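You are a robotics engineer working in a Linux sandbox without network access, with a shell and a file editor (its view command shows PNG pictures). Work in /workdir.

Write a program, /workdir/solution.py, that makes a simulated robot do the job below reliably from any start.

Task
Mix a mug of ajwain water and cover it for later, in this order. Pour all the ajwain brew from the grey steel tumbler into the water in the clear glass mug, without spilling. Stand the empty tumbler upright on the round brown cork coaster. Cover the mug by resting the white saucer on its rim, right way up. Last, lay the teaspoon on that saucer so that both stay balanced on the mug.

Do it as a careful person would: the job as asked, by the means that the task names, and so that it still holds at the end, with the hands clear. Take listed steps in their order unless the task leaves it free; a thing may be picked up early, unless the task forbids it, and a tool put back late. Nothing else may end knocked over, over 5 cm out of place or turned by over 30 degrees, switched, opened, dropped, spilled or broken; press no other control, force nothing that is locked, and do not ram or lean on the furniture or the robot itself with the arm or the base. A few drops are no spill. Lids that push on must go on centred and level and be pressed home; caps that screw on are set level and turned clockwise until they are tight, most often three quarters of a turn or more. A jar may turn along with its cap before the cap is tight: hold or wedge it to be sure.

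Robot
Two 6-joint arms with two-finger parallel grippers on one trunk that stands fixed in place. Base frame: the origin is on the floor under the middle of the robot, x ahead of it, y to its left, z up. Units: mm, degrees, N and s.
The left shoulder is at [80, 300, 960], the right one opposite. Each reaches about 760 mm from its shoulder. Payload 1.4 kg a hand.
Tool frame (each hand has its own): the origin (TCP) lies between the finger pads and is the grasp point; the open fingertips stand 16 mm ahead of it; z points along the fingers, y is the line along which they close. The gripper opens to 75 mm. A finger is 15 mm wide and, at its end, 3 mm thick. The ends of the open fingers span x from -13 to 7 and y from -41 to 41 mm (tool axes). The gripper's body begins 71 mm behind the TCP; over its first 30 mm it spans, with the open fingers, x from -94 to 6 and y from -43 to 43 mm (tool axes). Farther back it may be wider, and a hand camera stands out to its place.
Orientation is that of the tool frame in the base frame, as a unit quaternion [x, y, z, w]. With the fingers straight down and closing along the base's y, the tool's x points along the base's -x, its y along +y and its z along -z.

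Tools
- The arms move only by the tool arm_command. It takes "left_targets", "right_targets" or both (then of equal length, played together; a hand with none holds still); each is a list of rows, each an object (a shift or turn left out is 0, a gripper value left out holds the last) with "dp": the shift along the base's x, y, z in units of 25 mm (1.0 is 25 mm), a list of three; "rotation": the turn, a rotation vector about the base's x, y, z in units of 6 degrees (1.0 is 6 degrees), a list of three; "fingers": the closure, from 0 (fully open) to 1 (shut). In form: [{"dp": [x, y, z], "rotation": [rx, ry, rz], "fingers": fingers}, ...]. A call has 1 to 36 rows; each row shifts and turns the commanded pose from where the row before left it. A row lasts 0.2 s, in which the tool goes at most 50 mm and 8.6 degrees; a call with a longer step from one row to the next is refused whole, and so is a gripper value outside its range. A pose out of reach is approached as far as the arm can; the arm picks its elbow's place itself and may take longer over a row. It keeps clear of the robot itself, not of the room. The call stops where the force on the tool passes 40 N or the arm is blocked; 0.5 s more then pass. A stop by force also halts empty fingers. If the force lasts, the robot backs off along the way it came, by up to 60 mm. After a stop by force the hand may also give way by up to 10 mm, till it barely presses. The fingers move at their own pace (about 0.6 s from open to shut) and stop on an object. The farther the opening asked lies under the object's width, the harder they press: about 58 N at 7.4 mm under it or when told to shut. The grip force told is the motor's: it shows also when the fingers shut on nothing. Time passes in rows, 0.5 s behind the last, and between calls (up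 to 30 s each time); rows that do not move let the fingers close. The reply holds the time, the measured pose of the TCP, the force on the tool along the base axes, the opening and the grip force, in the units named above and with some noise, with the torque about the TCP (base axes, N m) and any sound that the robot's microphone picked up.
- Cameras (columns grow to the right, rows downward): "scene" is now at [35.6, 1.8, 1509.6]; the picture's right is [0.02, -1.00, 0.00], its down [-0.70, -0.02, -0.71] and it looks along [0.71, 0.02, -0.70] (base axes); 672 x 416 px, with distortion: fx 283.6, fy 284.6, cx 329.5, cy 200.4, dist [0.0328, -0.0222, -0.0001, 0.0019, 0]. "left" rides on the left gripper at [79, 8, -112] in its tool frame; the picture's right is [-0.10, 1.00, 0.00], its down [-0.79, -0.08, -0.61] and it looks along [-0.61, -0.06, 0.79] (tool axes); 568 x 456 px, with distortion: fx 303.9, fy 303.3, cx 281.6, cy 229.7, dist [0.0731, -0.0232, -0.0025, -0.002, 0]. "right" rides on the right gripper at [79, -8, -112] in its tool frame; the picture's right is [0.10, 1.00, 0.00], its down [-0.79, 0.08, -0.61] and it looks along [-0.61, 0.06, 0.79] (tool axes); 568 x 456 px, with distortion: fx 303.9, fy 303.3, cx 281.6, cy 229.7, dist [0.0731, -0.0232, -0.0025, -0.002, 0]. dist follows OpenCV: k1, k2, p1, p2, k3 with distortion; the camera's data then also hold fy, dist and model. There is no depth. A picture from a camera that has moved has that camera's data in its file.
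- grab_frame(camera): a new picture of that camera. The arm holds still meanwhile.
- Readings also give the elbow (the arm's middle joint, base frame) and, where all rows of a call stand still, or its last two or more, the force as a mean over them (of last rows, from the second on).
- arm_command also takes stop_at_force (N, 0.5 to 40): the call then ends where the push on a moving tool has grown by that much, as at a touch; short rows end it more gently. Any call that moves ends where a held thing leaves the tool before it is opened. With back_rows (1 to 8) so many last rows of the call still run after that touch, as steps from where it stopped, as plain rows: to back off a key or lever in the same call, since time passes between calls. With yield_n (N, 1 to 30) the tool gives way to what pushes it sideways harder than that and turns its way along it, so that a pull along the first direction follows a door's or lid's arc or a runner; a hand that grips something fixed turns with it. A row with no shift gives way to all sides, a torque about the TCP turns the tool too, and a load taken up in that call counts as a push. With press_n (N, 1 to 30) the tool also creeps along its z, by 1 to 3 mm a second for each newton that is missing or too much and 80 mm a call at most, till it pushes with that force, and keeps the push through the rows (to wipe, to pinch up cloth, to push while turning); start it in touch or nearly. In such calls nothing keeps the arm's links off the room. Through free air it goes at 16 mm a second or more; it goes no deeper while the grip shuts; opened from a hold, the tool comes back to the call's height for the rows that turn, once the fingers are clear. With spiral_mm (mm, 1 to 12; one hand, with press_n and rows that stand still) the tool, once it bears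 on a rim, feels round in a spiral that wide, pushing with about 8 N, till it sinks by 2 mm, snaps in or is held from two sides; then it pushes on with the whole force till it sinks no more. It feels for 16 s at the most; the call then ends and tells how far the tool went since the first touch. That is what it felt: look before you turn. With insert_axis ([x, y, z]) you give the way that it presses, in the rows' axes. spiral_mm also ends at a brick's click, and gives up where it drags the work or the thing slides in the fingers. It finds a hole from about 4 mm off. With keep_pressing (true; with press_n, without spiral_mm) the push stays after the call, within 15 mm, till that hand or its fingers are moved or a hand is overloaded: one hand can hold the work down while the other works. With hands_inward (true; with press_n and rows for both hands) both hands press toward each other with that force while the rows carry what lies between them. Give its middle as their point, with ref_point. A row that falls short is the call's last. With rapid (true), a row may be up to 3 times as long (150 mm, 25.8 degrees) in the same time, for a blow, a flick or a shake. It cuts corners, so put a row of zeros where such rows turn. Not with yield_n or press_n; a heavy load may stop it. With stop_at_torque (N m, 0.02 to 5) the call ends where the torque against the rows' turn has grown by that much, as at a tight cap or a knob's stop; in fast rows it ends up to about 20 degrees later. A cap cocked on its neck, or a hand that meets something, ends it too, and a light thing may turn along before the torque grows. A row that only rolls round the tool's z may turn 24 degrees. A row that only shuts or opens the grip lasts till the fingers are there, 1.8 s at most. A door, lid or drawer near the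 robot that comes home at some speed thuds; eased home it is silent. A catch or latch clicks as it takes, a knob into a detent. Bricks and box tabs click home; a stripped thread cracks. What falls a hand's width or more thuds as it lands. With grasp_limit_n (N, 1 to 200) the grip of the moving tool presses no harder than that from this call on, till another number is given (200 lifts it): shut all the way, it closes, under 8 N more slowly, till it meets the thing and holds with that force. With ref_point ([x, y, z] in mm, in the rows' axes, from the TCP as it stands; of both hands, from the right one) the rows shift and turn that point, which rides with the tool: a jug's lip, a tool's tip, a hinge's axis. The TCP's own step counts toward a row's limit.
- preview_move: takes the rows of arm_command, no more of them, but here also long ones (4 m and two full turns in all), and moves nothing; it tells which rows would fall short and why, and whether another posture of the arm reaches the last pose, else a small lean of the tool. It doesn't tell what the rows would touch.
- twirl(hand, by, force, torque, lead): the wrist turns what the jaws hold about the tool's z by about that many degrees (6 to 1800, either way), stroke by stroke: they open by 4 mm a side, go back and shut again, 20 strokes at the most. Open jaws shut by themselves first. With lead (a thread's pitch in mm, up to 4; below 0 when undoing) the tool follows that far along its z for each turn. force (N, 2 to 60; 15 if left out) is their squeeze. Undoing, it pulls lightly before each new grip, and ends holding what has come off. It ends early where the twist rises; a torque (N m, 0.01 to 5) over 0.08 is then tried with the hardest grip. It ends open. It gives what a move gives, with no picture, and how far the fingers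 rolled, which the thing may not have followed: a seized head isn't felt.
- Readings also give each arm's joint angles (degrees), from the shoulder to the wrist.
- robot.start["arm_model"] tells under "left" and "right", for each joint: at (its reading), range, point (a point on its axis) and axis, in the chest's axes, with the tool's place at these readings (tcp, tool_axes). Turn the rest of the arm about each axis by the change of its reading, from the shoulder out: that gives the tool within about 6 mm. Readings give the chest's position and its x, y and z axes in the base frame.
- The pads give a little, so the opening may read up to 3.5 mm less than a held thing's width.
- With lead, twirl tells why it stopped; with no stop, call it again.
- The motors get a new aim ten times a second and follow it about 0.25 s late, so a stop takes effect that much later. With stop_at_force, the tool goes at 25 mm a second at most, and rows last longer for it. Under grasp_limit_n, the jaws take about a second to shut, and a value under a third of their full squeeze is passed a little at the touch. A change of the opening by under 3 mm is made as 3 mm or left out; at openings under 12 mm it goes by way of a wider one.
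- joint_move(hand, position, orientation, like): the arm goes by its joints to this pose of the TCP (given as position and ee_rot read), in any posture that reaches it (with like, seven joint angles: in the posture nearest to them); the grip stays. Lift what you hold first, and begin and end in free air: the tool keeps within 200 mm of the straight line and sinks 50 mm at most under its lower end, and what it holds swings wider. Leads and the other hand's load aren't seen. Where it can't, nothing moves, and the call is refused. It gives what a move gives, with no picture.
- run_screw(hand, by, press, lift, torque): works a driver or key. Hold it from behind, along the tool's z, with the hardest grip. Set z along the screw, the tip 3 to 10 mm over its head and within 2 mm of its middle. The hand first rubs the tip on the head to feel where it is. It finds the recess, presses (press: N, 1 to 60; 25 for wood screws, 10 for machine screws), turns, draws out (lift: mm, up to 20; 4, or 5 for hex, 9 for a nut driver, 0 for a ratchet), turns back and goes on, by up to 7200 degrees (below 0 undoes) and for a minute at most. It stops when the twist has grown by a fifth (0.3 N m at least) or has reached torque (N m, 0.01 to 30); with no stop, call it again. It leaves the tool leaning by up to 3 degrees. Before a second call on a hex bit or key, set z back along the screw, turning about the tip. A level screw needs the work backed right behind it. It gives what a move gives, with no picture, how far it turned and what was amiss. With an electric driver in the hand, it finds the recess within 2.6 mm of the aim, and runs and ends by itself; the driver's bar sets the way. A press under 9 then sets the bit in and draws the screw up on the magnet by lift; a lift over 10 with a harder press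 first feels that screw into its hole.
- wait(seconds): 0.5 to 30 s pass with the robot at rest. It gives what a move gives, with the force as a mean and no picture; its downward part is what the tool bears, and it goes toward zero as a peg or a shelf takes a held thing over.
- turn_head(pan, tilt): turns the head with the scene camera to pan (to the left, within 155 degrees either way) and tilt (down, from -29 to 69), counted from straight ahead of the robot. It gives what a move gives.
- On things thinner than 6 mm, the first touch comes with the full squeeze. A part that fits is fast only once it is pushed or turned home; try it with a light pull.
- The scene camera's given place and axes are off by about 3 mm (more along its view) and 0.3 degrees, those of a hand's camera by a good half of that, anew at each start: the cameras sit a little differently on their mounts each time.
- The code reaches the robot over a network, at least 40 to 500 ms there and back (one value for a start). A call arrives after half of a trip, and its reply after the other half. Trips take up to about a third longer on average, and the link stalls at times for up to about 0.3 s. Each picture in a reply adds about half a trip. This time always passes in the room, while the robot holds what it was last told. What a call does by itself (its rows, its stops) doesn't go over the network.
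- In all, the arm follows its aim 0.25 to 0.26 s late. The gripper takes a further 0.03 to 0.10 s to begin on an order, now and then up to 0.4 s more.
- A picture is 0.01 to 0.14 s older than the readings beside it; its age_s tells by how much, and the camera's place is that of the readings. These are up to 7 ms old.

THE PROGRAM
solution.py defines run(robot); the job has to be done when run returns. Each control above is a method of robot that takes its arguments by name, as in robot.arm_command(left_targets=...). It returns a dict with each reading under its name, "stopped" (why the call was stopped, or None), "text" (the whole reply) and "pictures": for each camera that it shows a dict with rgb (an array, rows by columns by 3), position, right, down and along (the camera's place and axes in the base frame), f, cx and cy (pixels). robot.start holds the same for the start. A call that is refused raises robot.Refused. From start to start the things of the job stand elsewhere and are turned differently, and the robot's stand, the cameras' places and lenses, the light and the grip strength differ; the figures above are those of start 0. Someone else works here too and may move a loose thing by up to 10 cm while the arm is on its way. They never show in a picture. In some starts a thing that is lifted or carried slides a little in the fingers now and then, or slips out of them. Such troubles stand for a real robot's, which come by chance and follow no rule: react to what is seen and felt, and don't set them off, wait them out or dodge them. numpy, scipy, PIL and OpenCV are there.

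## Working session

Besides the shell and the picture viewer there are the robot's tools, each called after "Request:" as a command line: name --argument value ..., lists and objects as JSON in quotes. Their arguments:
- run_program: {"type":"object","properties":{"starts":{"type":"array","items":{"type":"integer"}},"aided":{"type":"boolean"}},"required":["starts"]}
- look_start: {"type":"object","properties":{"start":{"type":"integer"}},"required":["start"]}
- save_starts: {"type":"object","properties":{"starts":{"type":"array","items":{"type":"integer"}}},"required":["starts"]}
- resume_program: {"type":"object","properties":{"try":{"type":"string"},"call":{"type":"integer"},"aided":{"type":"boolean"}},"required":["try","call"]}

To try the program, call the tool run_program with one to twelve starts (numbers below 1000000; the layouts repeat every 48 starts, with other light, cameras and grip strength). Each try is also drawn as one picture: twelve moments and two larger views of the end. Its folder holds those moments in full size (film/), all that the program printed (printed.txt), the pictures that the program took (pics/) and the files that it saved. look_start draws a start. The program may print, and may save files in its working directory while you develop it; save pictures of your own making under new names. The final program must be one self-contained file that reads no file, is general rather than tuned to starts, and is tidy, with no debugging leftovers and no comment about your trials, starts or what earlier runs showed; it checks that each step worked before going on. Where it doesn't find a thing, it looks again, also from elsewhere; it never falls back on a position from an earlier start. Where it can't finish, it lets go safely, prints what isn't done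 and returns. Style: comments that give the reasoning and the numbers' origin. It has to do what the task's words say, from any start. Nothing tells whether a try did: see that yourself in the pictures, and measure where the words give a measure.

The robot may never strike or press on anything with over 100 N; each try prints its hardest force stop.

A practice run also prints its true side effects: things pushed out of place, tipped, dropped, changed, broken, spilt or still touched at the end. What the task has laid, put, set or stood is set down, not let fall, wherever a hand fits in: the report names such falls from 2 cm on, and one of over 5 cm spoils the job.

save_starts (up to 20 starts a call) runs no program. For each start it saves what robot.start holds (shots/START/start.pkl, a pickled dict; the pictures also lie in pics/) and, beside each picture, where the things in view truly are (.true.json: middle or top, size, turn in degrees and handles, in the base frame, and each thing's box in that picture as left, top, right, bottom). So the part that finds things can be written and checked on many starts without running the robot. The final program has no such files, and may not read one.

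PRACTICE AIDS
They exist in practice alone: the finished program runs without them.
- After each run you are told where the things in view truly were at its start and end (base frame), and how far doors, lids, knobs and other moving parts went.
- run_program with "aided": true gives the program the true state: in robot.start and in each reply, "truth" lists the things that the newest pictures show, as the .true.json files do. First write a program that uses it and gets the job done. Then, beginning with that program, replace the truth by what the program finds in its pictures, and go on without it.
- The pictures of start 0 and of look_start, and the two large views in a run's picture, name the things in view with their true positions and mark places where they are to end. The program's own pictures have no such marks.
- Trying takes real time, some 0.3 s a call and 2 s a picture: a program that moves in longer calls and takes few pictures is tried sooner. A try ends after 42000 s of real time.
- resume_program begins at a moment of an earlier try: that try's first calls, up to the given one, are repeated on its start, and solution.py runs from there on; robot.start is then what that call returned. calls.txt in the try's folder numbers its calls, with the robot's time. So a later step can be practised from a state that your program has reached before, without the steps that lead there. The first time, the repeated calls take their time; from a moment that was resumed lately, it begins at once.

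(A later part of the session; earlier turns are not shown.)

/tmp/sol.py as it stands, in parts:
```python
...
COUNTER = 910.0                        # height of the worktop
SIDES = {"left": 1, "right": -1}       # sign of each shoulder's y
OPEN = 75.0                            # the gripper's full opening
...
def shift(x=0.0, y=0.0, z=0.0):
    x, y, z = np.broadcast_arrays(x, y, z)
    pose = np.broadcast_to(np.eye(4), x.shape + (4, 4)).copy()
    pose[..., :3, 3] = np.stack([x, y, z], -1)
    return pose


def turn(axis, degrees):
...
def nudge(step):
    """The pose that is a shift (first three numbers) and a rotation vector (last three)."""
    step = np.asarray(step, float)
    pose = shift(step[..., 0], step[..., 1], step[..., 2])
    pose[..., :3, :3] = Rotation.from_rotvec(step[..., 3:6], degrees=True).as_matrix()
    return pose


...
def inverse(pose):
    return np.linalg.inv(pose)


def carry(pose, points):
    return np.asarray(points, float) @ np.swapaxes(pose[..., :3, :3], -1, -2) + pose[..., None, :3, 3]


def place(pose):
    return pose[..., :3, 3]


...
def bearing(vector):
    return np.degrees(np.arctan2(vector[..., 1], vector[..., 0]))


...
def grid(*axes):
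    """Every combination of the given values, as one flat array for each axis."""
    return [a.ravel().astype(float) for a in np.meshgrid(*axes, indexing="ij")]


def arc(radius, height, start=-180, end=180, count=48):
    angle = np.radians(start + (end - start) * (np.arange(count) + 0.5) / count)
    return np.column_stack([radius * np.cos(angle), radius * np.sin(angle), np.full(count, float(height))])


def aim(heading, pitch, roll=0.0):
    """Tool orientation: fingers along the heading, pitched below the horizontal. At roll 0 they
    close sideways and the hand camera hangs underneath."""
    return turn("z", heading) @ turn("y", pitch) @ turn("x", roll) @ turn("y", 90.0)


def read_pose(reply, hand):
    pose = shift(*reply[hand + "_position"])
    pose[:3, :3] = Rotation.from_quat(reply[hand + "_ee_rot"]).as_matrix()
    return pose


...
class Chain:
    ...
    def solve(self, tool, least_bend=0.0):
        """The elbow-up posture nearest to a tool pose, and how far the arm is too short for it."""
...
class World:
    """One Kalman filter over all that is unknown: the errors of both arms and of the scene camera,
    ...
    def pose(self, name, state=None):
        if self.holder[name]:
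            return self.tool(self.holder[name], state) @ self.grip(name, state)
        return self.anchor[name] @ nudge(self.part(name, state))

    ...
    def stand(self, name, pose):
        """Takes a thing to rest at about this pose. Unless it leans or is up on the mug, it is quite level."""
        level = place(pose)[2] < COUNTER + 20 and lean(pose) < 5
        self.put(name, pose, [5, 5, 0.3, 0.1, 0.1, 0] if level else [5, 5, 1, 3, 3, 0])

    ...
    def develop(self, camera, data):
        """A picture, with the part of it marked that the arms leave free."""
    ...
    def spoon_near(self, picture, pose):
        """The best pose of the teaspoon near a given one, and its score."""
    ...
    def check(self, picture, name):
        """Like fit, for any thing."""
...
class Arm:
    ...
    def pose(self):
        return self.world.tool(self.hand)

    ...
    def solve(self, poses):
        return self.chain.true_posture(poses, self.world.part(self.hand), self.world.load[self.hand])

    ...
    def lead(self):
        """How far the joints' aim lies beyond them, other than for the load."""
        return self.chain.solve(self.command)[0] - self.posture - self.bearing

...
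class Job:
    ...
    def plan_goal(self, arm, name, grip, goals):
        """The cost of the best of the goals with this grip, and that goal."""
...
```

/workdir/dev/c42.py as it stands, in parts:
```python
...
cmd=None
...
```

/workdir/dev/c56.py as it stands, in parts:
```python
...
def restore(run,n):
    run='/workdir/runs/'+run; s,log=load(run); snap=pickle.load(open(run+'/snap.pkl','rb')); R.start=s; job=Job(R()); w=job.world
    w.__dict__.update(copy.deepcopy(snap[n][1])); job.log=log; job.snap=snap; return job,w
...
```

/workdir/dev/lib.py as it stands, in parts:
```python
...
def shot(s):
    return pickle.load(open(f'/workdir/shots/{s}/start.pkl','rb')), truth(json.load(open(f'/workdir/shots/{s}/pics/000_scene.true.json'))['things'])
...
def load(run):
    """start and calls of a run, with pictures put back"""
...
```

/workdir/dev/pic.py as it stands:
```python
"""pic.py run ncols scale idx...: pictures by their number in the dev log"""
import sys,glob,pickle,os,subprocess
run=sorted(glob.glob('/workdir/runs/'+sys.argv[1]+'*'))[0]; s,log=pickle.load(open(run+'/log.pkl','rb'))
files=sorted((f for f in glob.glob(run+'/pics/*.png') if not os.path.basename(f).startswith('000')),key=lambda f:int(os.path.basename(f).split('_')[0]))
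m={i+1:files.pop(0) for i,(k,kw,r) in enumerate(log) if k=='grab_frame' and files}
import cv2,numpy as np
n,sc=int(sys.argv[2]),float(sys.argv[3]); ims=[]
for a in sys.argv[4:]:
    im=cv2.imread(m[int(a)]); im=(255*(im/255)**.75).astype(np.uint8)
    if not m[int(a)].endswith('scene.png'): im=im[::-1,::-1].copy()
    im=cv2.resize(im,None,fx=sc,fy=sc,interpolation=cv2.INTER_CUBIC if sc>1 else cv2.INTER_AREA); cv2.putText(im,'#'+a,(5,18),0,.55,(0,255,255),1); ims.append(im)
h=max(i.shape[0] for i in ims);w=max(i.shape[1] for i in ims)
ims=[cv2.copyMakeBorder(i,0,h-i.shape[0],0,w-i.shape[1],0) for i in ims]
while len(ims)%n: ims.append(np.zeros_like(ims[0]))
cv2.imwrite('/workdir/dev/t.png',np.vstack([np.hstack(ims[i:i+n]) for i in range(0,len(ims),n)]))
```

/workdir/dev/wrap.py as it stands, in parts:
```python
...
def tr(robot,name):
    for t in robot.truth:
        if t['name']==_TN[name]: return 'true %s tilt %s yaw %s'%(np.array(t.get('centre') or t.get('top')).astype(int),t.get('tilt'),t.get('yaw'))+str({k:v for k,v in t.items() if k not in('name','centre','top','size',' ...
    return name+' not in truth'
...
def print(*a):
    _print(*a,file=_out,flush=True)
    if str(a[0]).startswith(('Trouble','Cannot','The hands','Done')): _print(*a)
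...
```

```bash
cd /workdir/dev; cat c42.py; cat > c57.py <<'E'
from lib import *
run,lo,hi=sys.argv[1],int(sys.argv[2]),int(sys.argv[3])
s,log=pickle.load(open(glob.glob('/workdir/runs/'+run)[0]+'/log.pkl','rb')); w=World(s); cmd={h:read_pose(s,h) for h in SIDES}
np.set_printoptions(precision=1,suppress=True,linewidth=220)
for i,(k,kw,r) in enumerate(log,1):
    if not isinstance(r,dict): continue
    h=None
    if k=='joint_move':
        h=kw['hand']; cmd[h]=shift(*kw['position']); cmd[h][:3,:3]=Rotation.from_quat(kw['orientation']).as_matrix(); n=0
    if k=='arm_command':
        h='left' if 'left_targets' in kw else 'right'; n=len(kw[h+'_targets']); tr=[]
        for row in kw[h+'_targets']:
            p=place(cmd[h])+25*np.array(row.get('dp',[0,0,0])); cmd[h]=nudge(np.r_[0,0,0,6*np.array(row.get('rotation',[0,0,0]))])@cmd[h]; cmd[h][:3,3]=p
    if h and lo<=i<=hi:
        c=w.chain[h]; P=read_pose(r,h); q=c.solve(P)[0]; qc,sh=c.solve(cmd[h])
        print(i,h[0],n,'pos',place(P),'cmd-pos',place(cmd[h])-place(P),'q',q,'lead',qc-q,'short %.0f'%sh,'F',np.array(r[h+'_wrist_force']),'w',r[h+'_grip_width'])
E
python c57.py 043_start264 63 83; python pic.py 043_start264 3 0.75 65 82 86 92 96 104
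```

```text
from lib import *
run='/workdir/runs/'+sys.argv[1]; hand=sys.argv[2]; a,b=int(sys.argv[3]),int(sys.argv[4])
s,log=pickle.load(open(run+'/log.pkl','rb')); w=World(s); ch=w.chain[hand]; print(ch.links, ch.low, ch.high)
cmd=None
for i,(k,kw,r) in enumerate(log,1):
    if k=='joint_move' and kw['hand']==hand:
        cmd=shift(*kw['position']); cmd[:3,:3]=Rotation.from_quat(kw['orientation']).as_matrix()
    if k=='arm_command' and hand+'_targets' in kw and isinstance(r,dict):
        tr=[]
        for x in kw[hand+'_targets']:
            cmd=cmd.copy(); cmd[:3,3]+=np.array(x.get('dp',[0,0,0]))*25; cmd[:3,:3]=Rotation.from_rotvec(np.array(x.get('rotation',[0,0,0]))*6.,degrees=True).as_matrix()@cmd[:3,:3]
            tr.append(ch.solve(cmd)[0][1:4])
        if a<=i<=b:
            p=ch.solve(read_pose(r,hand))[0]; q,short=ch.solve(cmd)
            print(i,'t',r['clock'],'cmd',q[1:4],'is',p[1:4],'lead',(q-p)[1:4],'joints',r[hand+'_joint angles'][1:5],'STOP' if r['stopped'] else '')
            if len(sys.argv)>5: print('     ',np.array(tr)[:,:2].round(1).tolist())
        if r['stopped']: cmd=read_pose(r,hand)
63 r 7 pos [ 533.3  179.3 1021.5] cmd-pos [ 3.3 -2.4 -7.8] q [ 45.6 -42.9  40.6  23.5  -0.1  -3.5] lead [-0.4  0.3  0.9 -1.   0.2 -0.4] short 0 F [-5.7 -4.8 -0.6] w 75.0
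66 r 5 pos [ 530.5  173.6 1002.7] cmd-pos [ 0.5 -1.8 14. ] q [ 45.3 -43.4  44.2  22.5   0.4  -3.5] lead [-0.2 -1.3  0.2 -0.3  0.3 -0.3] short 0 F [ 1.3  2.8 -1.3] w 75.0
67 r 5 pos [ 528.3  175.6 1019.1] cmd-pos [-0.6 -1.4 11.7] q [ 45.6 -44.2  42.9  23.5   0.2  -3.4] lead [-0.1 -1.  -0.1  0.3  0.4 -0.3] short 0 F [3.9 2.8 0.5] w 75.0
68 r 4 pos [ 529.1  174.7 1014.9] cmd-pos [ 0.7 -1.6 -2.4] q [ 45.4 -44.2  43.6  22.8   0.7  -3.7] lead [-0.2 -0.1  0.6 -0.4  0.1 -0.1] short 0 F [2.  3.3 1.5] w 75.0
69 r 18 pos [560.2 207.7 974.8] cmd-pos [ 1.6 -1.1 -8.7] q [ 45.6 -26.8  20.8  28.1   0.2  -3.6] lead [-0.1  1.5 -1.9  1.5 -0.1  0.2] short 0 F [-6.3 -6.8 -1.5] w 75.0
70 r 3 pos [561.3 207.9 970. ] cmd-pos [ 1.4 -1.8 -7.8] q [ 45.5 -25.2  18.   30.    0.3  -3.4] lead [-0.2  0.7 -0.3  0.4  0.   0.1] short 0 F [-7.3 -7.2 -1.7] w 75.0
71 r 2 pos [561.7 207.7 970.2] cmd-pos [ 1.  -1.6 -8. ] q [ 45.5 -24.7  16.9  30.9   0.3  -3.4] lead [-0.2  0.2  0.8 -0.5  0.1  0.1] short 0 F [-1.4 -1.9 -0.4] w 62.3
72 r 2 pos [561.6 207.7 969.8] cmd-pos [ 1.1 -1.6 -7.6] q [ 45.5 -24.5  16.4  31.2   0.3  -3.3] lead [-0.2  0.   1.3 -0.8  0.1  0.1] short 0 F [-4.8 -5.1 -1.6] w 75.0
73 r 4 pos [561.6 206.9 964.7] cmd-pos [  0.3  -1.6 -11. ] q [ 45.4 -23.9  15.9  31.9   0.3  -3.3] lead [-0.1  0.8  0.1  0.3  0.1  0.1] short 0 F [0.5 1.4 1.3] w 75.0
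74 r 2 pos [562.5 207.8 963.7] cmd-pos [ -0.6  -2.5 -10. ] q [ 45.5 -23.3  14.9  32.1   0.2  -3.2] lead [-0.1  0.1  1.1  0.1  0.2  0. ] short 0 F [-6.1 -5.6 -0.5] w 61.9
75 r 2 pos [562.  207.3 963. ] cmd-pos [-0.1 -2.  -9.3] q [ 45.4 -22.8  13.9  33.2   0.2  -3.2] lead [-0.1 -0.3  2.1 -1.   0.1  0. ] short 0 F [-5.8 -6.1 -0.2] w 74.9
76 r 4 pos [559.8 204.9 940.2] cmd-pos [ 0.7 -1.1 11.7] q [ 45.4 -22.7  17.1  32.    0.4  -3.3] lead [-0.1 -1.4  0.9 -0.5 -0.   0.1] short 0 F [6.5 6.9 0. ] w 74.9
77 r 2 pos [560.  205.5 947.1] cmd-pos [ 0.5 -1.7  4.8] q [ 45.5 -23.1  16.8  32.1   0.2  -3.2] lead [-0.2 -1.1  1.3 -0.7  0.1  0. ] short 0 F [-3.6 -4.  -0.1] w 59.5
78 r 2 pos [560.  205.4 942.9] cmd-pos [ 0.5 -1.6  9. ] q [ 45.4 -23.1  17.8  31.3   0.4  -3.2] lead [-0.1 -1.   0.3  0.1 -0.1  0. ] short 0 F [5.9 5.3 0.2] w 75.0
79 r 5 pos [560.5 206.  939.1] cmd-pos [ 0.5 -1.8 -6.8] q [ 45.4 -21.7  15.3  32.8   0.3  -3.2] lead [-0.1  0.5 -0.   0.3  0.  -0.1] short 0 F [-5.8 -5.8 -0.3] w 75.0
80 r 2 pos [560.9 206.1 939.3] cmd-pos [ 0.1 -1.9 -7. ] q [ 45.4 -21.3  14.6  33.2   0.3  -3.2] lead [-0.1  0.2  0.6 -0.1  0.  -0. ] short 0 F [2.6 2.  1.8] w 59.1
81 r 9 pos [553.6 197.8 955.2] cmd-pos [ 3.   1.3 22.8] q [ 45.3 -25.   17.   35.9   0.4  -3.2] lead [-0.1 -1.3 -0.7 -0.8 -0.  -0. ] short 0 F [ 7.4  6.6 -0.4] w 59.1
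83 r 21 pos [ 556.    50.  1031.1] cmd-pos [ 4.7 -1.  21.9] q [ 38.7 -59.   63.6  19.2 -13.5   3. ] lead [-0.3 -1.3  0.1 -2.4 -0.2  0.2] short 0 F [4.4 4.  0.4] w 59.1
```

View /workdir/dev/t.png

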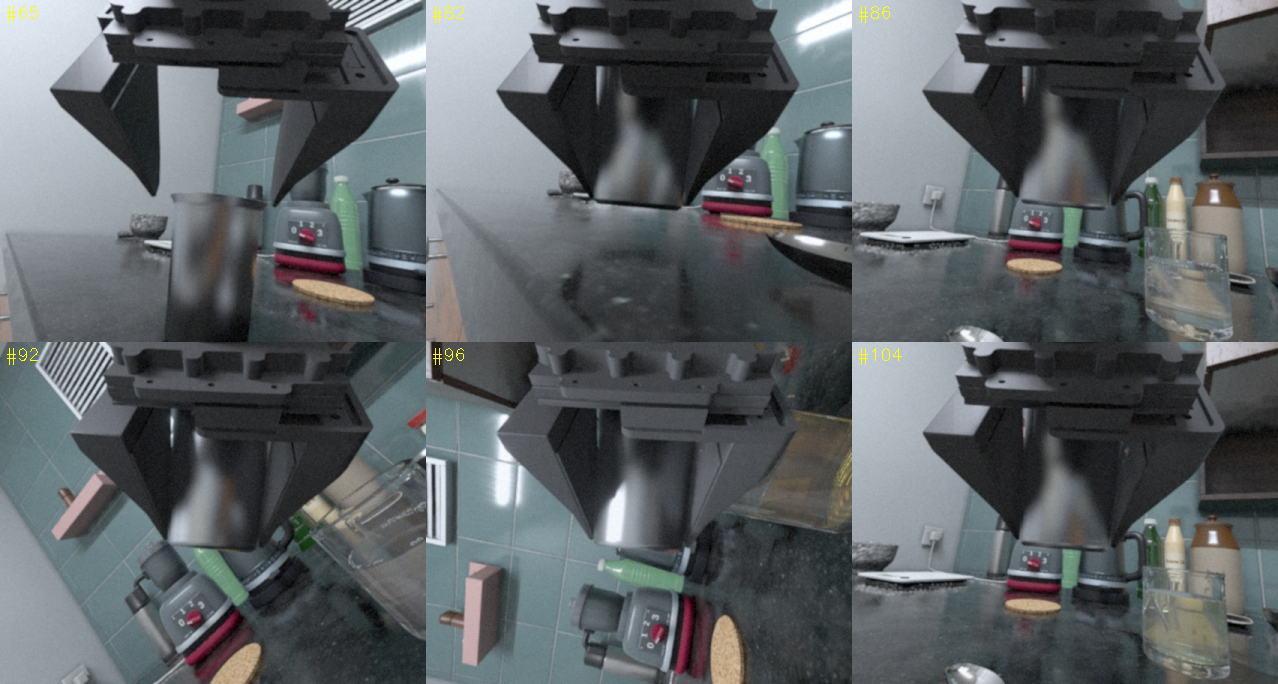

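```bash
cd /workdir/dev; python c57.py 043_start262 72 95; python pic.py 043_start262 4 0.65 75 77 81 83 85 87 93 110; cat ../runs/043_start262/printed.txt | head; grep -h "LOST" ../runs/0{38,39,40,42,43}*/dev.txt | awk '{print $3}' | sort | uniq -c; grep -l "LOST" ../runs/0{38,39,40,42,43}*/dev.txt
```

```text
72 r 14 pos [ 579.2    9.7 1037.2] cmd-pos [ 6.9 -0.1  8.4] q [ 33.3 -60.5  64.8  18.8 -11.5   9.5] lead [-0.2  0.4 -0.9 -1.4 -0.6  0.3] short 0 F [-5.2 -2.7 -2.3] w 67.0
76 r 4 pos [ 580.1    8.2 1031.8] cmd-pos [5.  0.5 5.8] q [ 33.2 -60.3  65.6  17.9 -11.8   9.7] lead [-0.1 -0.1  0.8 -3.1 -0.5  0.2] short 0 F [-0.2  0.4  1.1] w 67.0
78 r 19 pos [ 655.1   31.2 1028.3] cmd-pos [ 2.9 -1.1 27.8] q [ 29.5 -38.   28.7  32.7  -5.4  14. ] lead [-0.3 -1.8  0.2 -2.2  0.5  0.6] short 0 F [9.  5.3 0.7] w 67.0
79 r 19 pos [ 685.2    4.6 1060.1] cmd-pos [ 3.6 -0.4  9.4] q [ 19.  -35.   26.4  24.1  19.1  45.1] lead [-0.3  0.2 -0.5 -2.   0.5  0.9] short 0 F [-4.1 -1.  -0.7] w 67.0
82 r 21 pos [ 695.7   -3.8 1047.8] cmd-pos [-0.3 -1.2 28.8] q [ 16.3 -32.3  29.1  15.8  25.3  60. ] lead [-0.2 -1.4 -0.6 -2.   0.5  0.5] short 0 F [ 9.7  2.6 -0.2] w 67.0
84 r 31 pos [ 697.6  -17.4 1058.3] cmd-pos [ 1.  -2.2  8.4] q [ 13.6 -32.2  37.6  -1.3  31.8  83.9] lead [-0.3  0.2 -0.4 -2.   0.6  0.8] short 0 F [-3.5 -0.1 -1.2] w 67.0
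86 r 31 pos [ 700.2  -34.3 1091.7] cmd-pos [ 0.9 -2.4 -2.3] q [ 11.9 -30.3  39.7 -17.1  34.4 110.5] lead [-0.2  0.5  0.4 -1.8 -0.1  1. ] short 0 F [-2.1  0.5  0.1] w 67.0
88 r 3 pos [ 699.9  -34.5 1094.4] cmd-pos [ 2.1 -1.2  3.1] q [ 11.9 -30.3  39.7 -17.5  34.3 111. ] lead [-0.2  1.2 -2.  -0.6  0.4  0.5] short 0 F [-8.7 -1.7 -0.8] w 67.0
90 r 26 pos [ 694.9   -5.  1071.6] cmd-pos [1.2 4.  3.2] q [ 16.1 -32.9  26.8  16.5  26.1  60.3] lead [ 0.3  0.8 -1.6 -0.3 -0.1 -0.1] short 0 F [-8.1 -2.5 -3.2] w 67.0
91 r 26 pos [ 659.5   28.4 1047.5] cmd-pos [1.  4.2 0.5] q [ 27.6 -38.9  28.4  31.4  -0.6  20.2] lead [ 0.3  0.6 -0.6 -0.5 -0.1  0. ] short 0 F [-6.6 -4.2 -2.6] w 67.0
92 r 26 pos [ 580.2    9.4 1028.7] cmd-pos [-0.5  2.9 16.1] q [ 33.3 -60.2  66.6  16.4 -11.9   9.2] lead [ 0.3 -1.2  0.2 -1.4 -0.3  0.3] short 0 F [5.9 3.9 0.4] w 67.0
95 r 10 pos [ 554.5   96.2 1011.3] cmd-pos [3.4 6.  5.8] q [ 37.9 -54.2  62.7  12.    2.1   3.2] lead [ 0.2  0.8 -1.3 -1.   0.3 -0.2] short 0 F [-8.2 -6.7 -1.8] w 67.0
Done.
     12 tum
../runs/038_start209/dev.txt
../runs/040_start225/dev.txt
../runs/042_start24/dev.txt
../runs/043_start235/dev.txt
../runs/043_start264/dev.txt
```

View /workdir/dev/t.png

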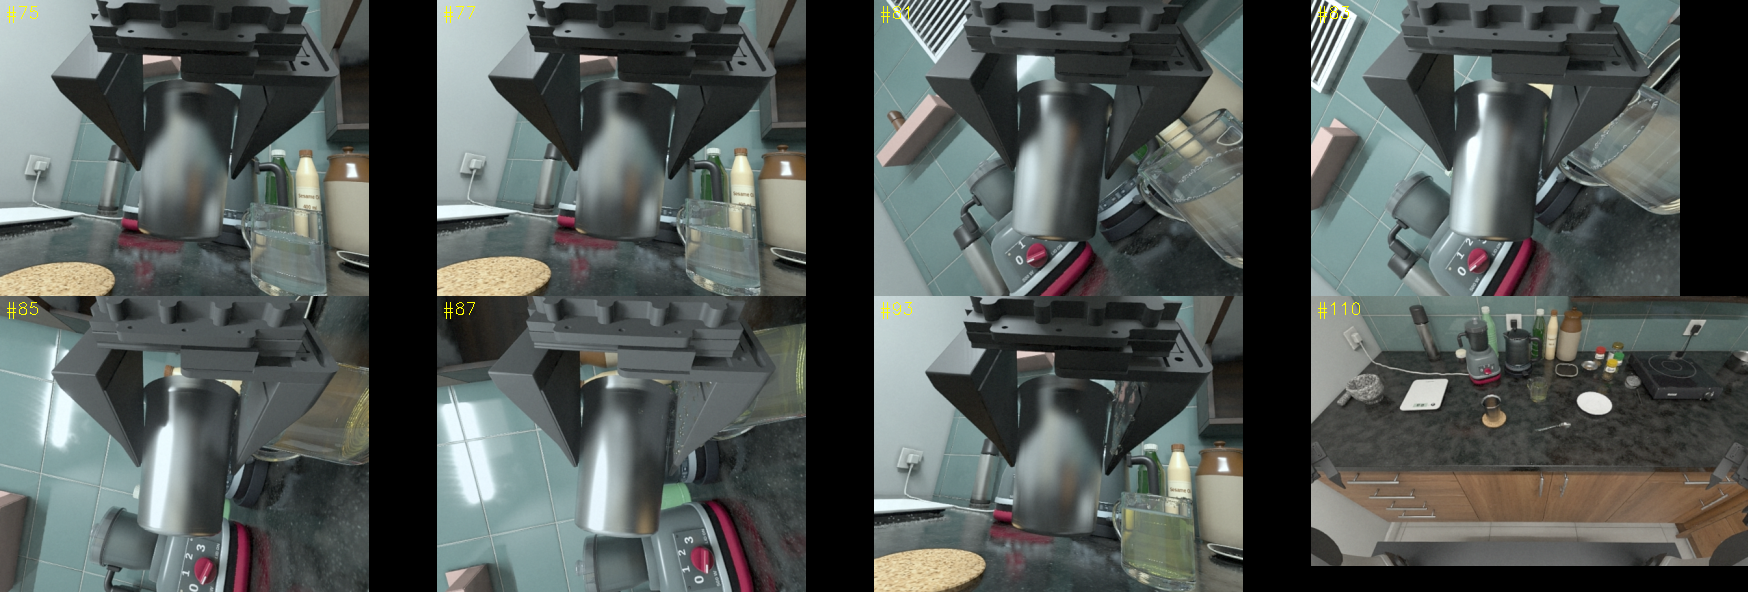

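```bash
cd /workdir/dev; cat > c58.py <<'E'
from lib import *
d,T=shot(22); w=World(d)
for h in SIDES:
    c=w.chain[h]; print(h,c.base,c.links,c.low,c.high,place(c.flange))
print(d['arm_model']['right']['range'],d['arm_model']['right']['at'])
E
python c58.py; grep -h -B3 -A1 "LOST" ../runs/{038_start209,040_start225,042_start24,043_start235}/dev.txt | cut -c1-150
```

```text
left [ 59.9 299.9 960. ] [np.float64(20.000249998437525), np.float64(264.0247905027101), np.float64(252.20670094190592), np.float64(73.98035869844064)] [-173.   -177.98   16.    -74.24  -88.   -118.  ] [148.    28.02 161.23 101.76  88.   118.  ] [ 44.03  -0.03 166.32]
right [  59.9 -300.1  960. ] [np.float64(20.000999975001257), np.float64(264.02130595843965), np.float64(252.2139171417786), np.float64(73.97729848101109)] [-148.   -177.99   16.    -74.24  -88.   -118.  ] [173.    28.01 161.23 101.76  88.   118.  ] [ 44.03  -0.01 166.32]
[[-148.0, 173.0], [-88.0, 118.0], [0.0, 0.0], [2.0, 175.0], [-88.0, 88.0], [2.0, 178.0], [-118.0, 118.0]] [0.39, 7.92, 0.0, 118.28, 53.39, 89.77, -0.16]
     #55 grip  tum w69.2 [-0. -0.  0.  0. -0. -0.] d13 h30 p29 lean 45
     #57 grip  tum w69.2 [-0.  0. -0.  0.  0. -0.] d13 h30 p29 lean 60
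     #59 grip  tum w69.2 [ 0.  0. -0. -0.  1.  0.] d13 h30 p28 lean 84
     #61 grip  tum w69.2 LOST d13 h30 p28 lean 105
     #67 grip  tum w69.2 [ 0.  0.  0. -0. -0. -0.] d13 h30 p29 lean 1
--
     #52 grip  tum w62.6 [-0. -0.  2. -0.  4.  0.] d5 h41 p22 lean 46
     #54 grip  tum w62.6 [ 0.  0. -0. -0. -1. -0.] d6 h41 p23 lean 60
     #56 grip  tum w62.5 [-1.  0. -0. -0.  1.  0.] d6 h40 p21 lean 83
     #58 grip  tum w62.5 LOST d6 h40 p21 lean 106
     #64 grip  tum w61.0 [-5. -0.  4.  0.  4. -1.] d1 h38 p18 lean 4
--
 195 #76 line    r err [ -4.2  -4.1 -22.9  -1.9   1.9  -0.1] w 75.0 | est [560.5 209.7 956.4] 0 | 
 197 #77 jaws0   r  w 59.0 | est [560.5 209.7 956.4] 0 | 
 200 #78 line    r err [ -5.8  -5.5 -12.7  -1.    1.2  -0. ] w 59.0 | est [555.5 204.2 942.3] 6 | 
     #79 grip  tum w59.0 LOST d5 h52 p22 lean 6
fetch tumbler 160.02610640004943 0 False
--
     #54 left  tum+0.71 mug+ tea+ d[-4.  -0.3  1.2 -0.1 -0.4  0.2]
     #55 grip  tum w64.7 [-0.  0.  0.  0.  0. -0.] d4 h29 p28 lean 45
     #57 grip  tum w64.7 [ 0.  0. -0. -0. -1. -0.] d4 h29 p29 lean 60
     #59 grip  tum w64.5 LOST d4 h29 p29 lean 82
     #61 grip  tum w61.4 [-3.  0.  2. -1.  2.  1.] d2 h28 p27 lean 105
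```

```bash
cd /workdir/dev; cat > c59.py <<'E'
from lib import *
class R:
    class Refused(Exception): pass
    def joint_move(self,**k): raise self.Refused()
G=[(7,40,28),(8,49,25),(10,58,22),(8,35,15),(14,35,15),(14,42,15),(20,35,15),(14,35,8),(20,35,8),(26,35,8),(20,30,0),(28,35,0)]
def width(g):
    # opening at which flat fingers meet the tumbler: wall and lip
    T=inverse(g); out=[]
    for r,h in [(np.interp(h,[6,82],[28.2,33.1]),h) for h in range(6,83,2)],[(37.5,92)]:
        pass
def widths(g):
    T=inverse(g); o=[]
    for rings in ([(np.interp(h,[6,82],[28.2,33.1]),h) for h in range(6,83,1)],[(37.5,92)]):
        P=carry(T,np.vstack([arc(r,h,count=720) for r,h in rings]))
        top=np.interp(P[:,2],[-70,-48,16],[-94,-50,-6]); ins=(P[:,2]<16)&(P[:,0]<7)&(P[:,0]>top)
        o.append(2*abs(P[ins,1]).max() if ins.any() else 0)
    return o
for b,h,p in G:
    g=shift(-b,0,h)@aim(0,p); tip=place(g@shift(0,0,16)); print((b,h,p),'tip',tip,'widths',np.round(widths(g),1))
E
python c59.py
```

```text
(7, 40, 28) tip [ 7.13  0.   32.49] widths [63.4 65.4]
(8, 49, 25) tip [ 6.5   0.   42.24] widths [64.1 66.7]
(10, 58, 22) tip [ 4.83  0.   52.01] widths [64.7 68.1]
(8, 35, 15) tip [ 7.45  0.   30.86] widths [61.9  0. ]
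(14, 35, 15) tip [ 1.45  0.   30.86] widths [61.  0.]
(14, 42, 15) tip [ 1.45  0.   37.86] widths [61.9  0. ]
(20, 35, 15) tip [-4.55  0.   30.86] widths [60.  0.]
(14, 35, 8) tip [ 1.84  0.   32.77] widths [61.  0.]
(20, 35, 8) tip [-4.16  0.   32.77] widths [60.2  0. ]
(26, 35, 8) tip [-10.16   0.    32.77] widths [57.5  0. ]
(20, 30, 0) tip [-4.  0. 30.] widths [59.7  0. ]
(28, 35, 0) tip [-12.   0.  35.] widths [56.  0.]
```

```bash
cd /workdir/dev; cat > c59.py <<'E'
from lib import *
class R:
    class Refused(Exception): pass
    def joint_move(self,**k): raise self.Refused()
G=[(7,40,28),(8,49,25),(10,58,22),(8,40,20),(2,40,20),(8,40,15),(2,40,15),(-3,40,15),(3,48,15),(8,40,8),(2,40,8),(-5,40,8),(-8,45,8),(2,40,0),(-15,45,0)]
def widths(g):
    T=inverse(g); o=[]
    for rings in ([(np.interp(h,[6,82],[28.2,33.1]),h) for h in range(6,83,1)],[(37.5,92)]):
        P=carry(T,np.vstack([arc(r,h,count=720) for r,h in rings]))
        top=np.interp(P[:,2],[-70,-48,16],[-94,-50,-6]); ins=(P[:,2]<16)&(P[:,0]<7)&(P[:,0]>top)
        o.append(2*abs(P[ins,1]).max() if ins.any() else 0)
    return o
jobs={}
for s in (22,24,19,32,18):
    d,T=shot(s); R.start=d; job=jobs[s]=Job(R())
    for n in T: job.world.stand(n,T[n])
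for b,h,p in G:
    g=shift(-b,0,h)@aim(0,p); tip=place(g@shift(0,0,16)); o=[]
    for s,job in jobs.items():
        c,goal,arm=min(((*job.plan_goal(a,'tumbler',g,job.over_mug),a) for a in job.arms.values()),key=lambda x:x[0])
        if goal is None: o.append('-'); continue
        lips=inverse(g)@turn('z',bearing(-goal[-1][2,:2]))@shift(37,0,93); beyond=(place(lips)-[-6,0,16])@[-.82,0,.57]
        o.append('%s%3.0f s%.0f w%.0f'%(arm.hand[0],c,abs(bearing(-goal[-1][2,:2])),beyond))
    print((b,h,p),'tip',tip[[0,2]].round(),'w',np.round(widths(g),1),' | '.join(o),flush=True)
E
python c59.py
```

```text
(7, 40, 28) tip [ 7. 32.] w [63.4 65.4] - | - | r127 s88 w18 | r 26 s78 w23 | r 17 s68 w29
(8, 49, 25) tip [ 7. 42.] w [64.1 66.7] - | - | r 84 s78 w22 | r 27 s78 w22 | r  9 s68 w27
(10, 58, 22) tip [ 5. 52.] w [64.7 68.1] r167 s88 w15 | r166 s88 w15 | r 62 s78 w20 | r 18 s68 w25 | r 12 s68 w25
(8, 40, 20) tip [ 7. 35.] w [62.7 49.9] r 64 s88 w24 | r 63 s88 w24 | r 12 s78 w29 | r  6 s68 w34 | r  5 s68 w34
(2, 40, 20) tip [13. 35.] w [63.8 60.9] r117 s88 w19 | r116 s88 w19 | r 31 s78 w24 | r 13 s68 w29 | r 12 s68 w29
(8, 40, 15) tip [ 7. 36.] w [62.5 31.4] r 32 s78 w32 | r 24 s78 w32 | r  7 s78 w32 | r  5 s68 w37 | r  4 s68 w37
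(2, 40, 15) tip [13. 36.] w [63.4 49.5] r 52 s78 w28 | r 51 s78 w28 | r 11 s78 w28 | l 10 s78 w28 | l 10 s78 w28
(-3, 40, 15) tip [18. 36.] w [64.2 58.9] r 94 s88 w19 | r 93 s88 w19 | r 28 s78 w24 | r 17 s68 w28 | r 16 s68 w28
(3, 48, 15) tip [12. 44.] w [64.3 60.5] r 68 s78 w23 | r 67 s78 w23 | r 22 s78 w23 | r  8 s68 w28 | r  7 s68 w28
(8, 40, 8) tip [ 8. 38.] w [62.4  0. ] r 15 s78 w35 | r 16 s78 w35 | r 12 s78 w35 | l 10 s78 w35 | r 10 s68 w40
(2, 40, 8) tip [14. 38.] w [63.1  0. ] r 19 s78 w31 | r 23 s78 w31 | l 15 s78 w31 | l 13 s78 w31 | l 13 s78 w31
(-5, 40, 8) tip [21. 38.] w [63.9 41.7] r 39 s78 w27 | r 42 s78 w27 | r 20 s78 w27 | l 18 s78 w27 | l 18 s78 w27
(-8, 45, 8) tip [24. 43.] w [64.9 59.7] r 61 s78 w21 | r 59 s78 w21 | r 32 s78 w21 | r 24 s68 w25 | r 22 s68 w25
(2, 40, 0) tip [14. 40.] w [62.8  0. ] r 26 s78 w35 | l 32 s78 w35 | r 26 s78 w35 | r 24 s78 w35 | r 24 s78 w35
(-15, 45, 0) tip [31. 45.] w [65. 48.] r 56 s78 w21 | r 94 s78 w21 | l 36 s78 w21 | r 29 s68 w25 | r 28 s68 w25
```

```bash
cd /workdir/dev; cat > c60.py <<'E'
from c56 import *
# flipped-spoon score against the chosen one, over all recorded pictures where the spoon was accepted
import itertools
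out=[]
for run in sorted(glob.glob('/workdir/runs/04[0-3]_*')):
    name=os.path.basename(run)
    if not os.path.exists(run+'/snap.pkl'): continue
    try: job,w=restore(name,5)
    except Exception as e:
        try: job,w=restore(name,min(pickle.load(open(run+'/snap.pkl','rb'))))
        except Exception as e: print(name,e); continue
    ds=[]
    for n,(cam,st) in job.snap.items():
        if 'teaspoon' not in st['anchor'] or st['holder']['teaspoon'] or n>200: continue
        w.__dict__.update(copy.deepcopy(st)); pic=w.develop(cam,job.log[n-1][2]['pictures'][cam])
        for m in ('saucer','coaster','tumbler','mug'): w.check(pic,m)
        s=w.check(pic,'teaspoon')
        if s:
            P=w.pose('teaspoon'); f=w.spoon_near(pic,P@turn('z',180.))[1]; ds.append((s-f,n,cam,s,f))
    ds.sort(); print(name,len(ds),' '.join('#%d%s %.2f/%.2f'%(n,c[0],s,f) for d,n,c,s,f in ds[:3]),flush=True)
E
timeout 560 python c60.py; cut -c1-150 ../runs/043_start307/dev.txt | tail -32
```

```text
 266 #104 settle  r err [-0.8 -1.1 -0.7 -0.1  0.1  0. ] w 1.5 | est [ 703.3  -11.5 1022.7] 1 | 
 273 #108 jaws22  r  w 22.4 | est [ 706.2  -10.3 1008.6] 0 | 
 276 #109 line    r err [-1.5 -1.5 -1.2 -0.2 -0.2 -0.4] w 22.4 | est [ 706.2  -10.3 1008.6] 0 | 
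     #112 scene sau+ coa+ tum+ mug+ tea+
     #113 scene sau+ coa+ tum+ mug+ tea+
fetch teaspoon 61.644150439535736 35.095692184972656 False
PICK teaspoon left 6
     #117 scene sau+0.66 tea+0.66
     #118 left  sau+ mug+ tea+
     #120 scene sau+ coa+ tum+  find-tea?
     #121 left  tea+
 315 #123 line    l err [-2.3  0.2  0.3  0.4 -0.3  0.3] w 30.0 | est [472.8 -19.5 917. ] 0 yaw -10 | 
 316 #124 settle  l err [-0.7  0.7 -0.1  0.1 -0.4  0. ] w 30.0 | est [472.8 -19.5 917. ] 0 yaw -10 | 
 318 #125 line    l err [ 1.  -2.7  2.1 -0.7 -0.1 -0.4] w 30.0 | est [472.8 -19.5 917. ] 0 yaw -10 | 
 320 #126 jaws0   l  w 6.1 | est [472.8 -19.5 917. ] 0 yaw -10 | 
 322 #127 line    l err [ 0.6  1.8 -2.4  0.2  0.2  0.2] w 6.1 | est [474.3 -21.7 943.8] 0 yaw -10 | 
fetch teaspoon 49.611072051142315 0 False
     #131 scene sau+ mug+
     #132 left  sau- find-sau?
 333 #133 line    l err [ 0.1  0.3  0.6 -0.1 -0.   0.1] w 6.1 | est [ 683.9    2.5 1058.2] 8 yaw -25 | 
SET teaspoon [ 698.3   -4.7 1028.6] lean 8 pitch 31
 334 #134 line    l err [ 4.2 -1.5  5.9 -0.5 -1.3 -0.1] w 6.1 | est [ 699.8   -5.2 1055.8] 11 yaw -26 | 
 343 #139 settle  l err [  0.7   0.3 -12.3   0.4   0.6   0.1] w 6.1 | est [ 696.2   -3.3 1036.4] 8 yaw -25 | 
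 347 #142 jaws30  l  w 30.0 | est [ 698.7   -4.  1015.2] 0 yaw -25 | 
 350 #143 line    l err [-2.1  1.2  7.3 -0.2 -0.5 -0. ] w 30.0 | est [ 698.7   -4.  1015.2] 0 yaw -25 | 
     #146 scene sau- find-sau=[ 4.2 -5.5] coa+ tum+ mug+
dark 0.203
     #148 scene sau+ coa+ tum+ mug+
     #149 scene sau+ coa+ tum+ mug+
     #150 scene sau+ coa+ tum+ mug+
dark 0.201
Done.Traceback (most recent call last):
  File "/workdir/dev/c60.py", line 16, in <module>
    for m in ('saucer','coaster','tumbler','mug'): w.check(pic,m)
                                                   ~~~~~~~^^^^^^^
  File "/tmp/sol.py", line 623, in check
    return self.fit(picture, name)
           ~~~~~~~~^^^^^^^^^^^^^^^
  File "/tmp/sol.py", line 518, in fit
    least = 0.3 if self.holder[name] else 0.4
                   ~~~~~~~~~~~^^^^^^
KeyError: 'mug'
```

```bash
cd /workdir/dev; sed -i "s/if 'teaspoon' not in st\['anchor'\] or/if len(st['anchor'])<5 or/" c60.py; (timeout 900 python c60.py > /tmp/c60.txt 2>&1 &); python c57.py 043_start307 129 144; python pic.py 043_start307 2 1.2 131 132 146 150
```

```text
129 l 31 pos [ 639.1   12.  1102.1] cmd-pos [ 4.1  1.7 -4.2] q [-25.9 -46.3  27.3  41.2  -1.5  -2.1] lead [ 0.3  1.5 -2.   1.1 -0.3  0.3] short 0 F [-8.6  3.1 -3.5] w 6.1
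133 l 3 pos [ 641.3   12.5 1098.8] cmd-pos [ 4.   1.6 -5. ] q [-25.8 -45.5  26.4  41.6  -1.5  -2.2] lead [ 0.3  1.5 -2.   1.1 -0.2  0.4] short 0 F [-8.1  3.7 -4.5] w 6.1
134 l 6 pos [ 655.9    5.6 1096.1] cmd-pos [ 4.   0.3 -4.4] q [-25.8 -42.5  23.7  38.6  -1.5  -2. ] lead [ 0.2  1.1 -1.  -0.1 -0.2  0.2] short 0 F [-8.3  3.8 -3.6] w 6.1
135 l 4 pos [ 650.4    7.5 1071.3] cmd-pos [ 0.9  1.  12.9] q [-25.9 -42.9  27.2  39.3  -1.5  -2. ] lead [ 0.2 -0.1 -1.7  0.5 -0.2 -0.2] short 0 F [ 9.7 -5.1  3.2] w 6.1
136 l 6 pos [ 650.1    8.2 1106.4] cmd-pos [ 2.6 -0.2 -3.5] q [-25.8 -43.6  23.3  40.3  -1.5  -2.2] lead [ 0.1  0.6 -0.2 -0.4 -0.2 -0.3] short 0 F [ 6.9 -3.2  3.2] w 6.1
137 l 6 pos [ 653.     5.9 1073.8] cmd-pos [ 2.  -0.1  7. ] q [-25.9 -42.7  27.2  38.1  -1.4  -2.3] lead [ 0.1  0.4 -1.7  0.4 -0.2 -0.2] short 0 F [-9.9  5.3 -4.1] w 6.1
138 l 6 pos [ 650.9    7.3 1096. ] cmd-pos [2.1 0.2 6.1] q [-25.9 -43.3  24.5  39.8  -1.3  -2.2] lead [ 0.2  0.4 -1.3  0.  -0.4  0.1] short 0 F [-7.3  4.2 -3.5] w 6.1
139 l 4 pos [ 653.4    6.4 1077.2] cmd-pos [ 2.8  0.  10.8] q [-25.8 -43.1  27.5  37.6  -1.4  -2.1] lead [ 0.2  0.8 -2.9  0.9 -0.4  0.2] short 0 F [-3.   2.1 -3.5] w 6.1
140 l 4 pos [ 654.6    6.5 1082.4] cmd-pos [ 2.  -0.3  3.1] q [-25.8 -42.8  26.3  38.   -1.5  -2.1] lead [ 0.1  0.7 -1.7  0.5 -0.4  0.2] short 0 F [ 2.9 -1.3  1.6] w 6.1
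141 l 3 pos [ 653.     5.9 1085.9] cmd-pos [ 3.2  0.5 -3. ] q [-25.8 -42.9  25.6  38.7  -1.7  -2.1] lead [ 0.2  0.9 -0.9  0.  -0.1  0.1] short 0 F [ 1.1 -0.6  1.1] w 6.1
142 l 2 pos [ 653.5    6.  1086.4] cmd-pos [ 2.7  0.4 -3.5] q [-25.8 -42.7  25.3  38.8  -1.7  -2.2] lead [ 0.2  0.7 -0.6 -0.  -0.1  0.2] short 0 F [ 2.  -1.5  1.9] w 30.0
143 l 12 pos [ 631.2   17.9 1134.9] cmd-pos [0.2 2.  3.3] q [-25.7 -46.8  21.2  46.4  -1.8  -2.1] lead [ 0.2  0.  -0.7  0.5 -0.1  0.2] short 0 F [ 6.2 -2.6  4.4] w 30.0
144 l 23 pos [ 540.1  381.1 1105.5] cmd-pos [0.2 1.8 3.9] q [ 10.4 -70.8  49.3  64.6  -2.9   2. ] lead [ 0.3 -0.1 -0.4 -0.1 -0.2  0.1] short 0 F [ 0.9 -0.6 -1.4] w 30.0
```

View /workdir/dev/t.png

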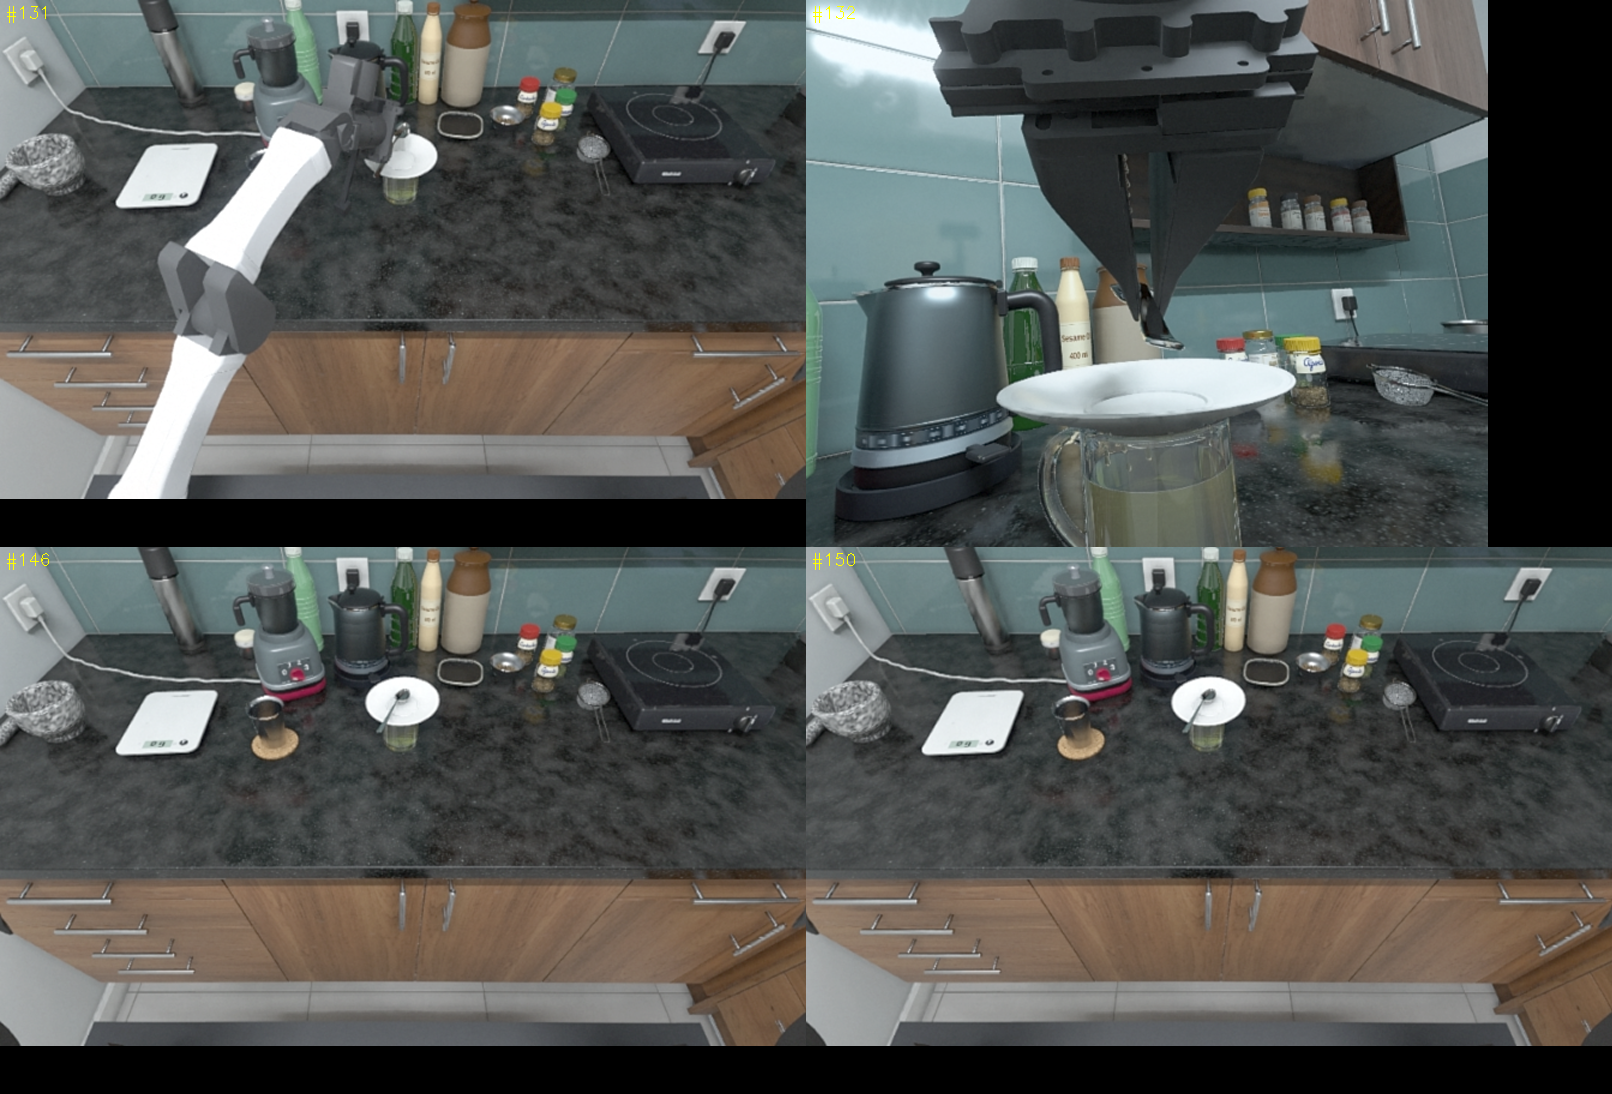

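```bash
cd /workdir/dev; cat > c61.py <<'E'
from lib import *
D=[]
for run in sorted(glob.glob('/workdir/runs/03[89]_*')+glob.glob('/workdir/runs/04*')):
    if not os.path.exists(run+'/log.pkl'): continue
    s,log=pickle.load(open(run+'/log.pkl','rb')); w=World(s); cmd={h:read_pose(s,h) for h in SIDES}; last=dict(w.posture); lt={h:0 for h in SIDES}; t0=0
    for i,(k,kw,r) in enumerate(log,1):
        if not isinstance(r,dict): continue
        if k=='joint_move':
            h=kw['hand']; cmd[h]=shift(*kw['position']); cmd[h][:3,:3]=Rotation.from_quat(kw['orientation']).as_matrix()
        if k=='arm_command':
            h='left' if 'left_targets' in kw else 'right'; c=w.chain[h]; tr=[cmd[h].copy()]
            for row in kw[h+'_targets']:
                p=place(cmd[h])+25*np.array(row.get('dp',[0,0,0])); cmd[h]=nudge(np.r_[0,0,0,6*np.array(row.get('rotation',[0,0,0]))])@cmd[h]; cmd[h][:3,3]=p; tr.append(cmd[h].copy())
            q=c.solve(read_pose(r,h))[0]
            if not r['stopped']: D.append(dict(run=os.path.basename(run),i=i,h=h,q0=last[h],q=q,cmd=c.solve(np.array(tr))[0],w=r[h+'_grip_width'],dt=r['clock']-t0,F=r[h+'_wrist_force'],j=r[h+'_joint angles'],tr=np.array(tr)))
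        for h in SIDES:
            if h+'_position' in r: last[h]=w.chain[h].solve(read_pose(r,h))[0]
        t0=r.get('clock',t0)
pickle.dump(D,open('/tmp/D.pkl','wb')); print(len(D))
E
python c61.py; cat > c62.py <<'E'
import pickle,numpy as np,matplotlib; matplotlib.use('Agg'); import matplotlib.pyplot as P
D=pickle.load(open('/tmp/D.pkl','rb'))
f,ax=P.subplots(3,4,figsize=(17,10))
for col,(lo,hi) in enumerate(((0,23),(23,30),(30,45),(45,180))):
    S=[d for d in D if lo<d['q'][2]<=hi and (d['w']>72 or 15<d['w']<35)]
    dc=np.array([d['cmd'][-1]-d['cmd'][0] for d in S]); lead=np.array([d['cmd'][-1]-d['q'] for d in S]); 
    g=lambda x:np.sign(x)*np.log10(1+abs(x)*3)
    ax[0,col].plot(g(dc[:,2]),lead[:,2],'.',ms=3); ax[0,col].set_title('elbow %d-%d lead vs cmd change'%(lo,hi)); ax[0,col].set_ylim(-3.5,3.5); ax[0,col].grid()
    ax[1,col].plot(g(dc[:,1]),lead[:,1],'.',ms=3); ax[1,col].set_title('shoulder'); ax[1,col].set_ylim(-2.5,2.5); ax[1,col].grid()
    ax[2,col].scatter(lead[:,2],lead[:,1],c=np.sign(dc[:,2]),s=4,cmap='coolwarm'); ax[2,col].set_title('shoulder lead vs elbow lead'); ax[2,col].set_xlim(-3.5,3.5); ax[2,col].set_ylim(-2.5,2.5); ax[2,col].grid()
P.tight_layout(); P.savefig('t.png',dpi=85)
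E
python c62.py; cat /tmp/c60.txt
```

```text
5545
040_start222 21 #135s 0.92/0.75 #153r 0.87/0.63 #118s 0.97/0.71
040_start223 17 #132s 0.98/0.72 #32s 0.99/0.72 #79s 0.99/0.71
040_start224 10 #35l 0.79/0.38 #30s 0.96/0.46 #69s 0.95/0.43
040_start225 31 #158s 0.95/0.79 #175s 0.90/0.73 #172s 0.90/0.70
040_start226 20 #59l 0.72/0.53 #120s 0.94/0.60 #147r 0.90/0.51Traceback (most recent call last):
  File "/workdir/dev/c62.py", line 1, in <module>
    import pickle,numpy as np,matplotlib; matplotlib.use('Agg'); import matplotlib.pyplot as P
    ^^^^^^^^^^^^^^^^^^^^^^^^^^^^^^^^^^^^
ModuleNotFoundError: No module named 'matplotlib'
```

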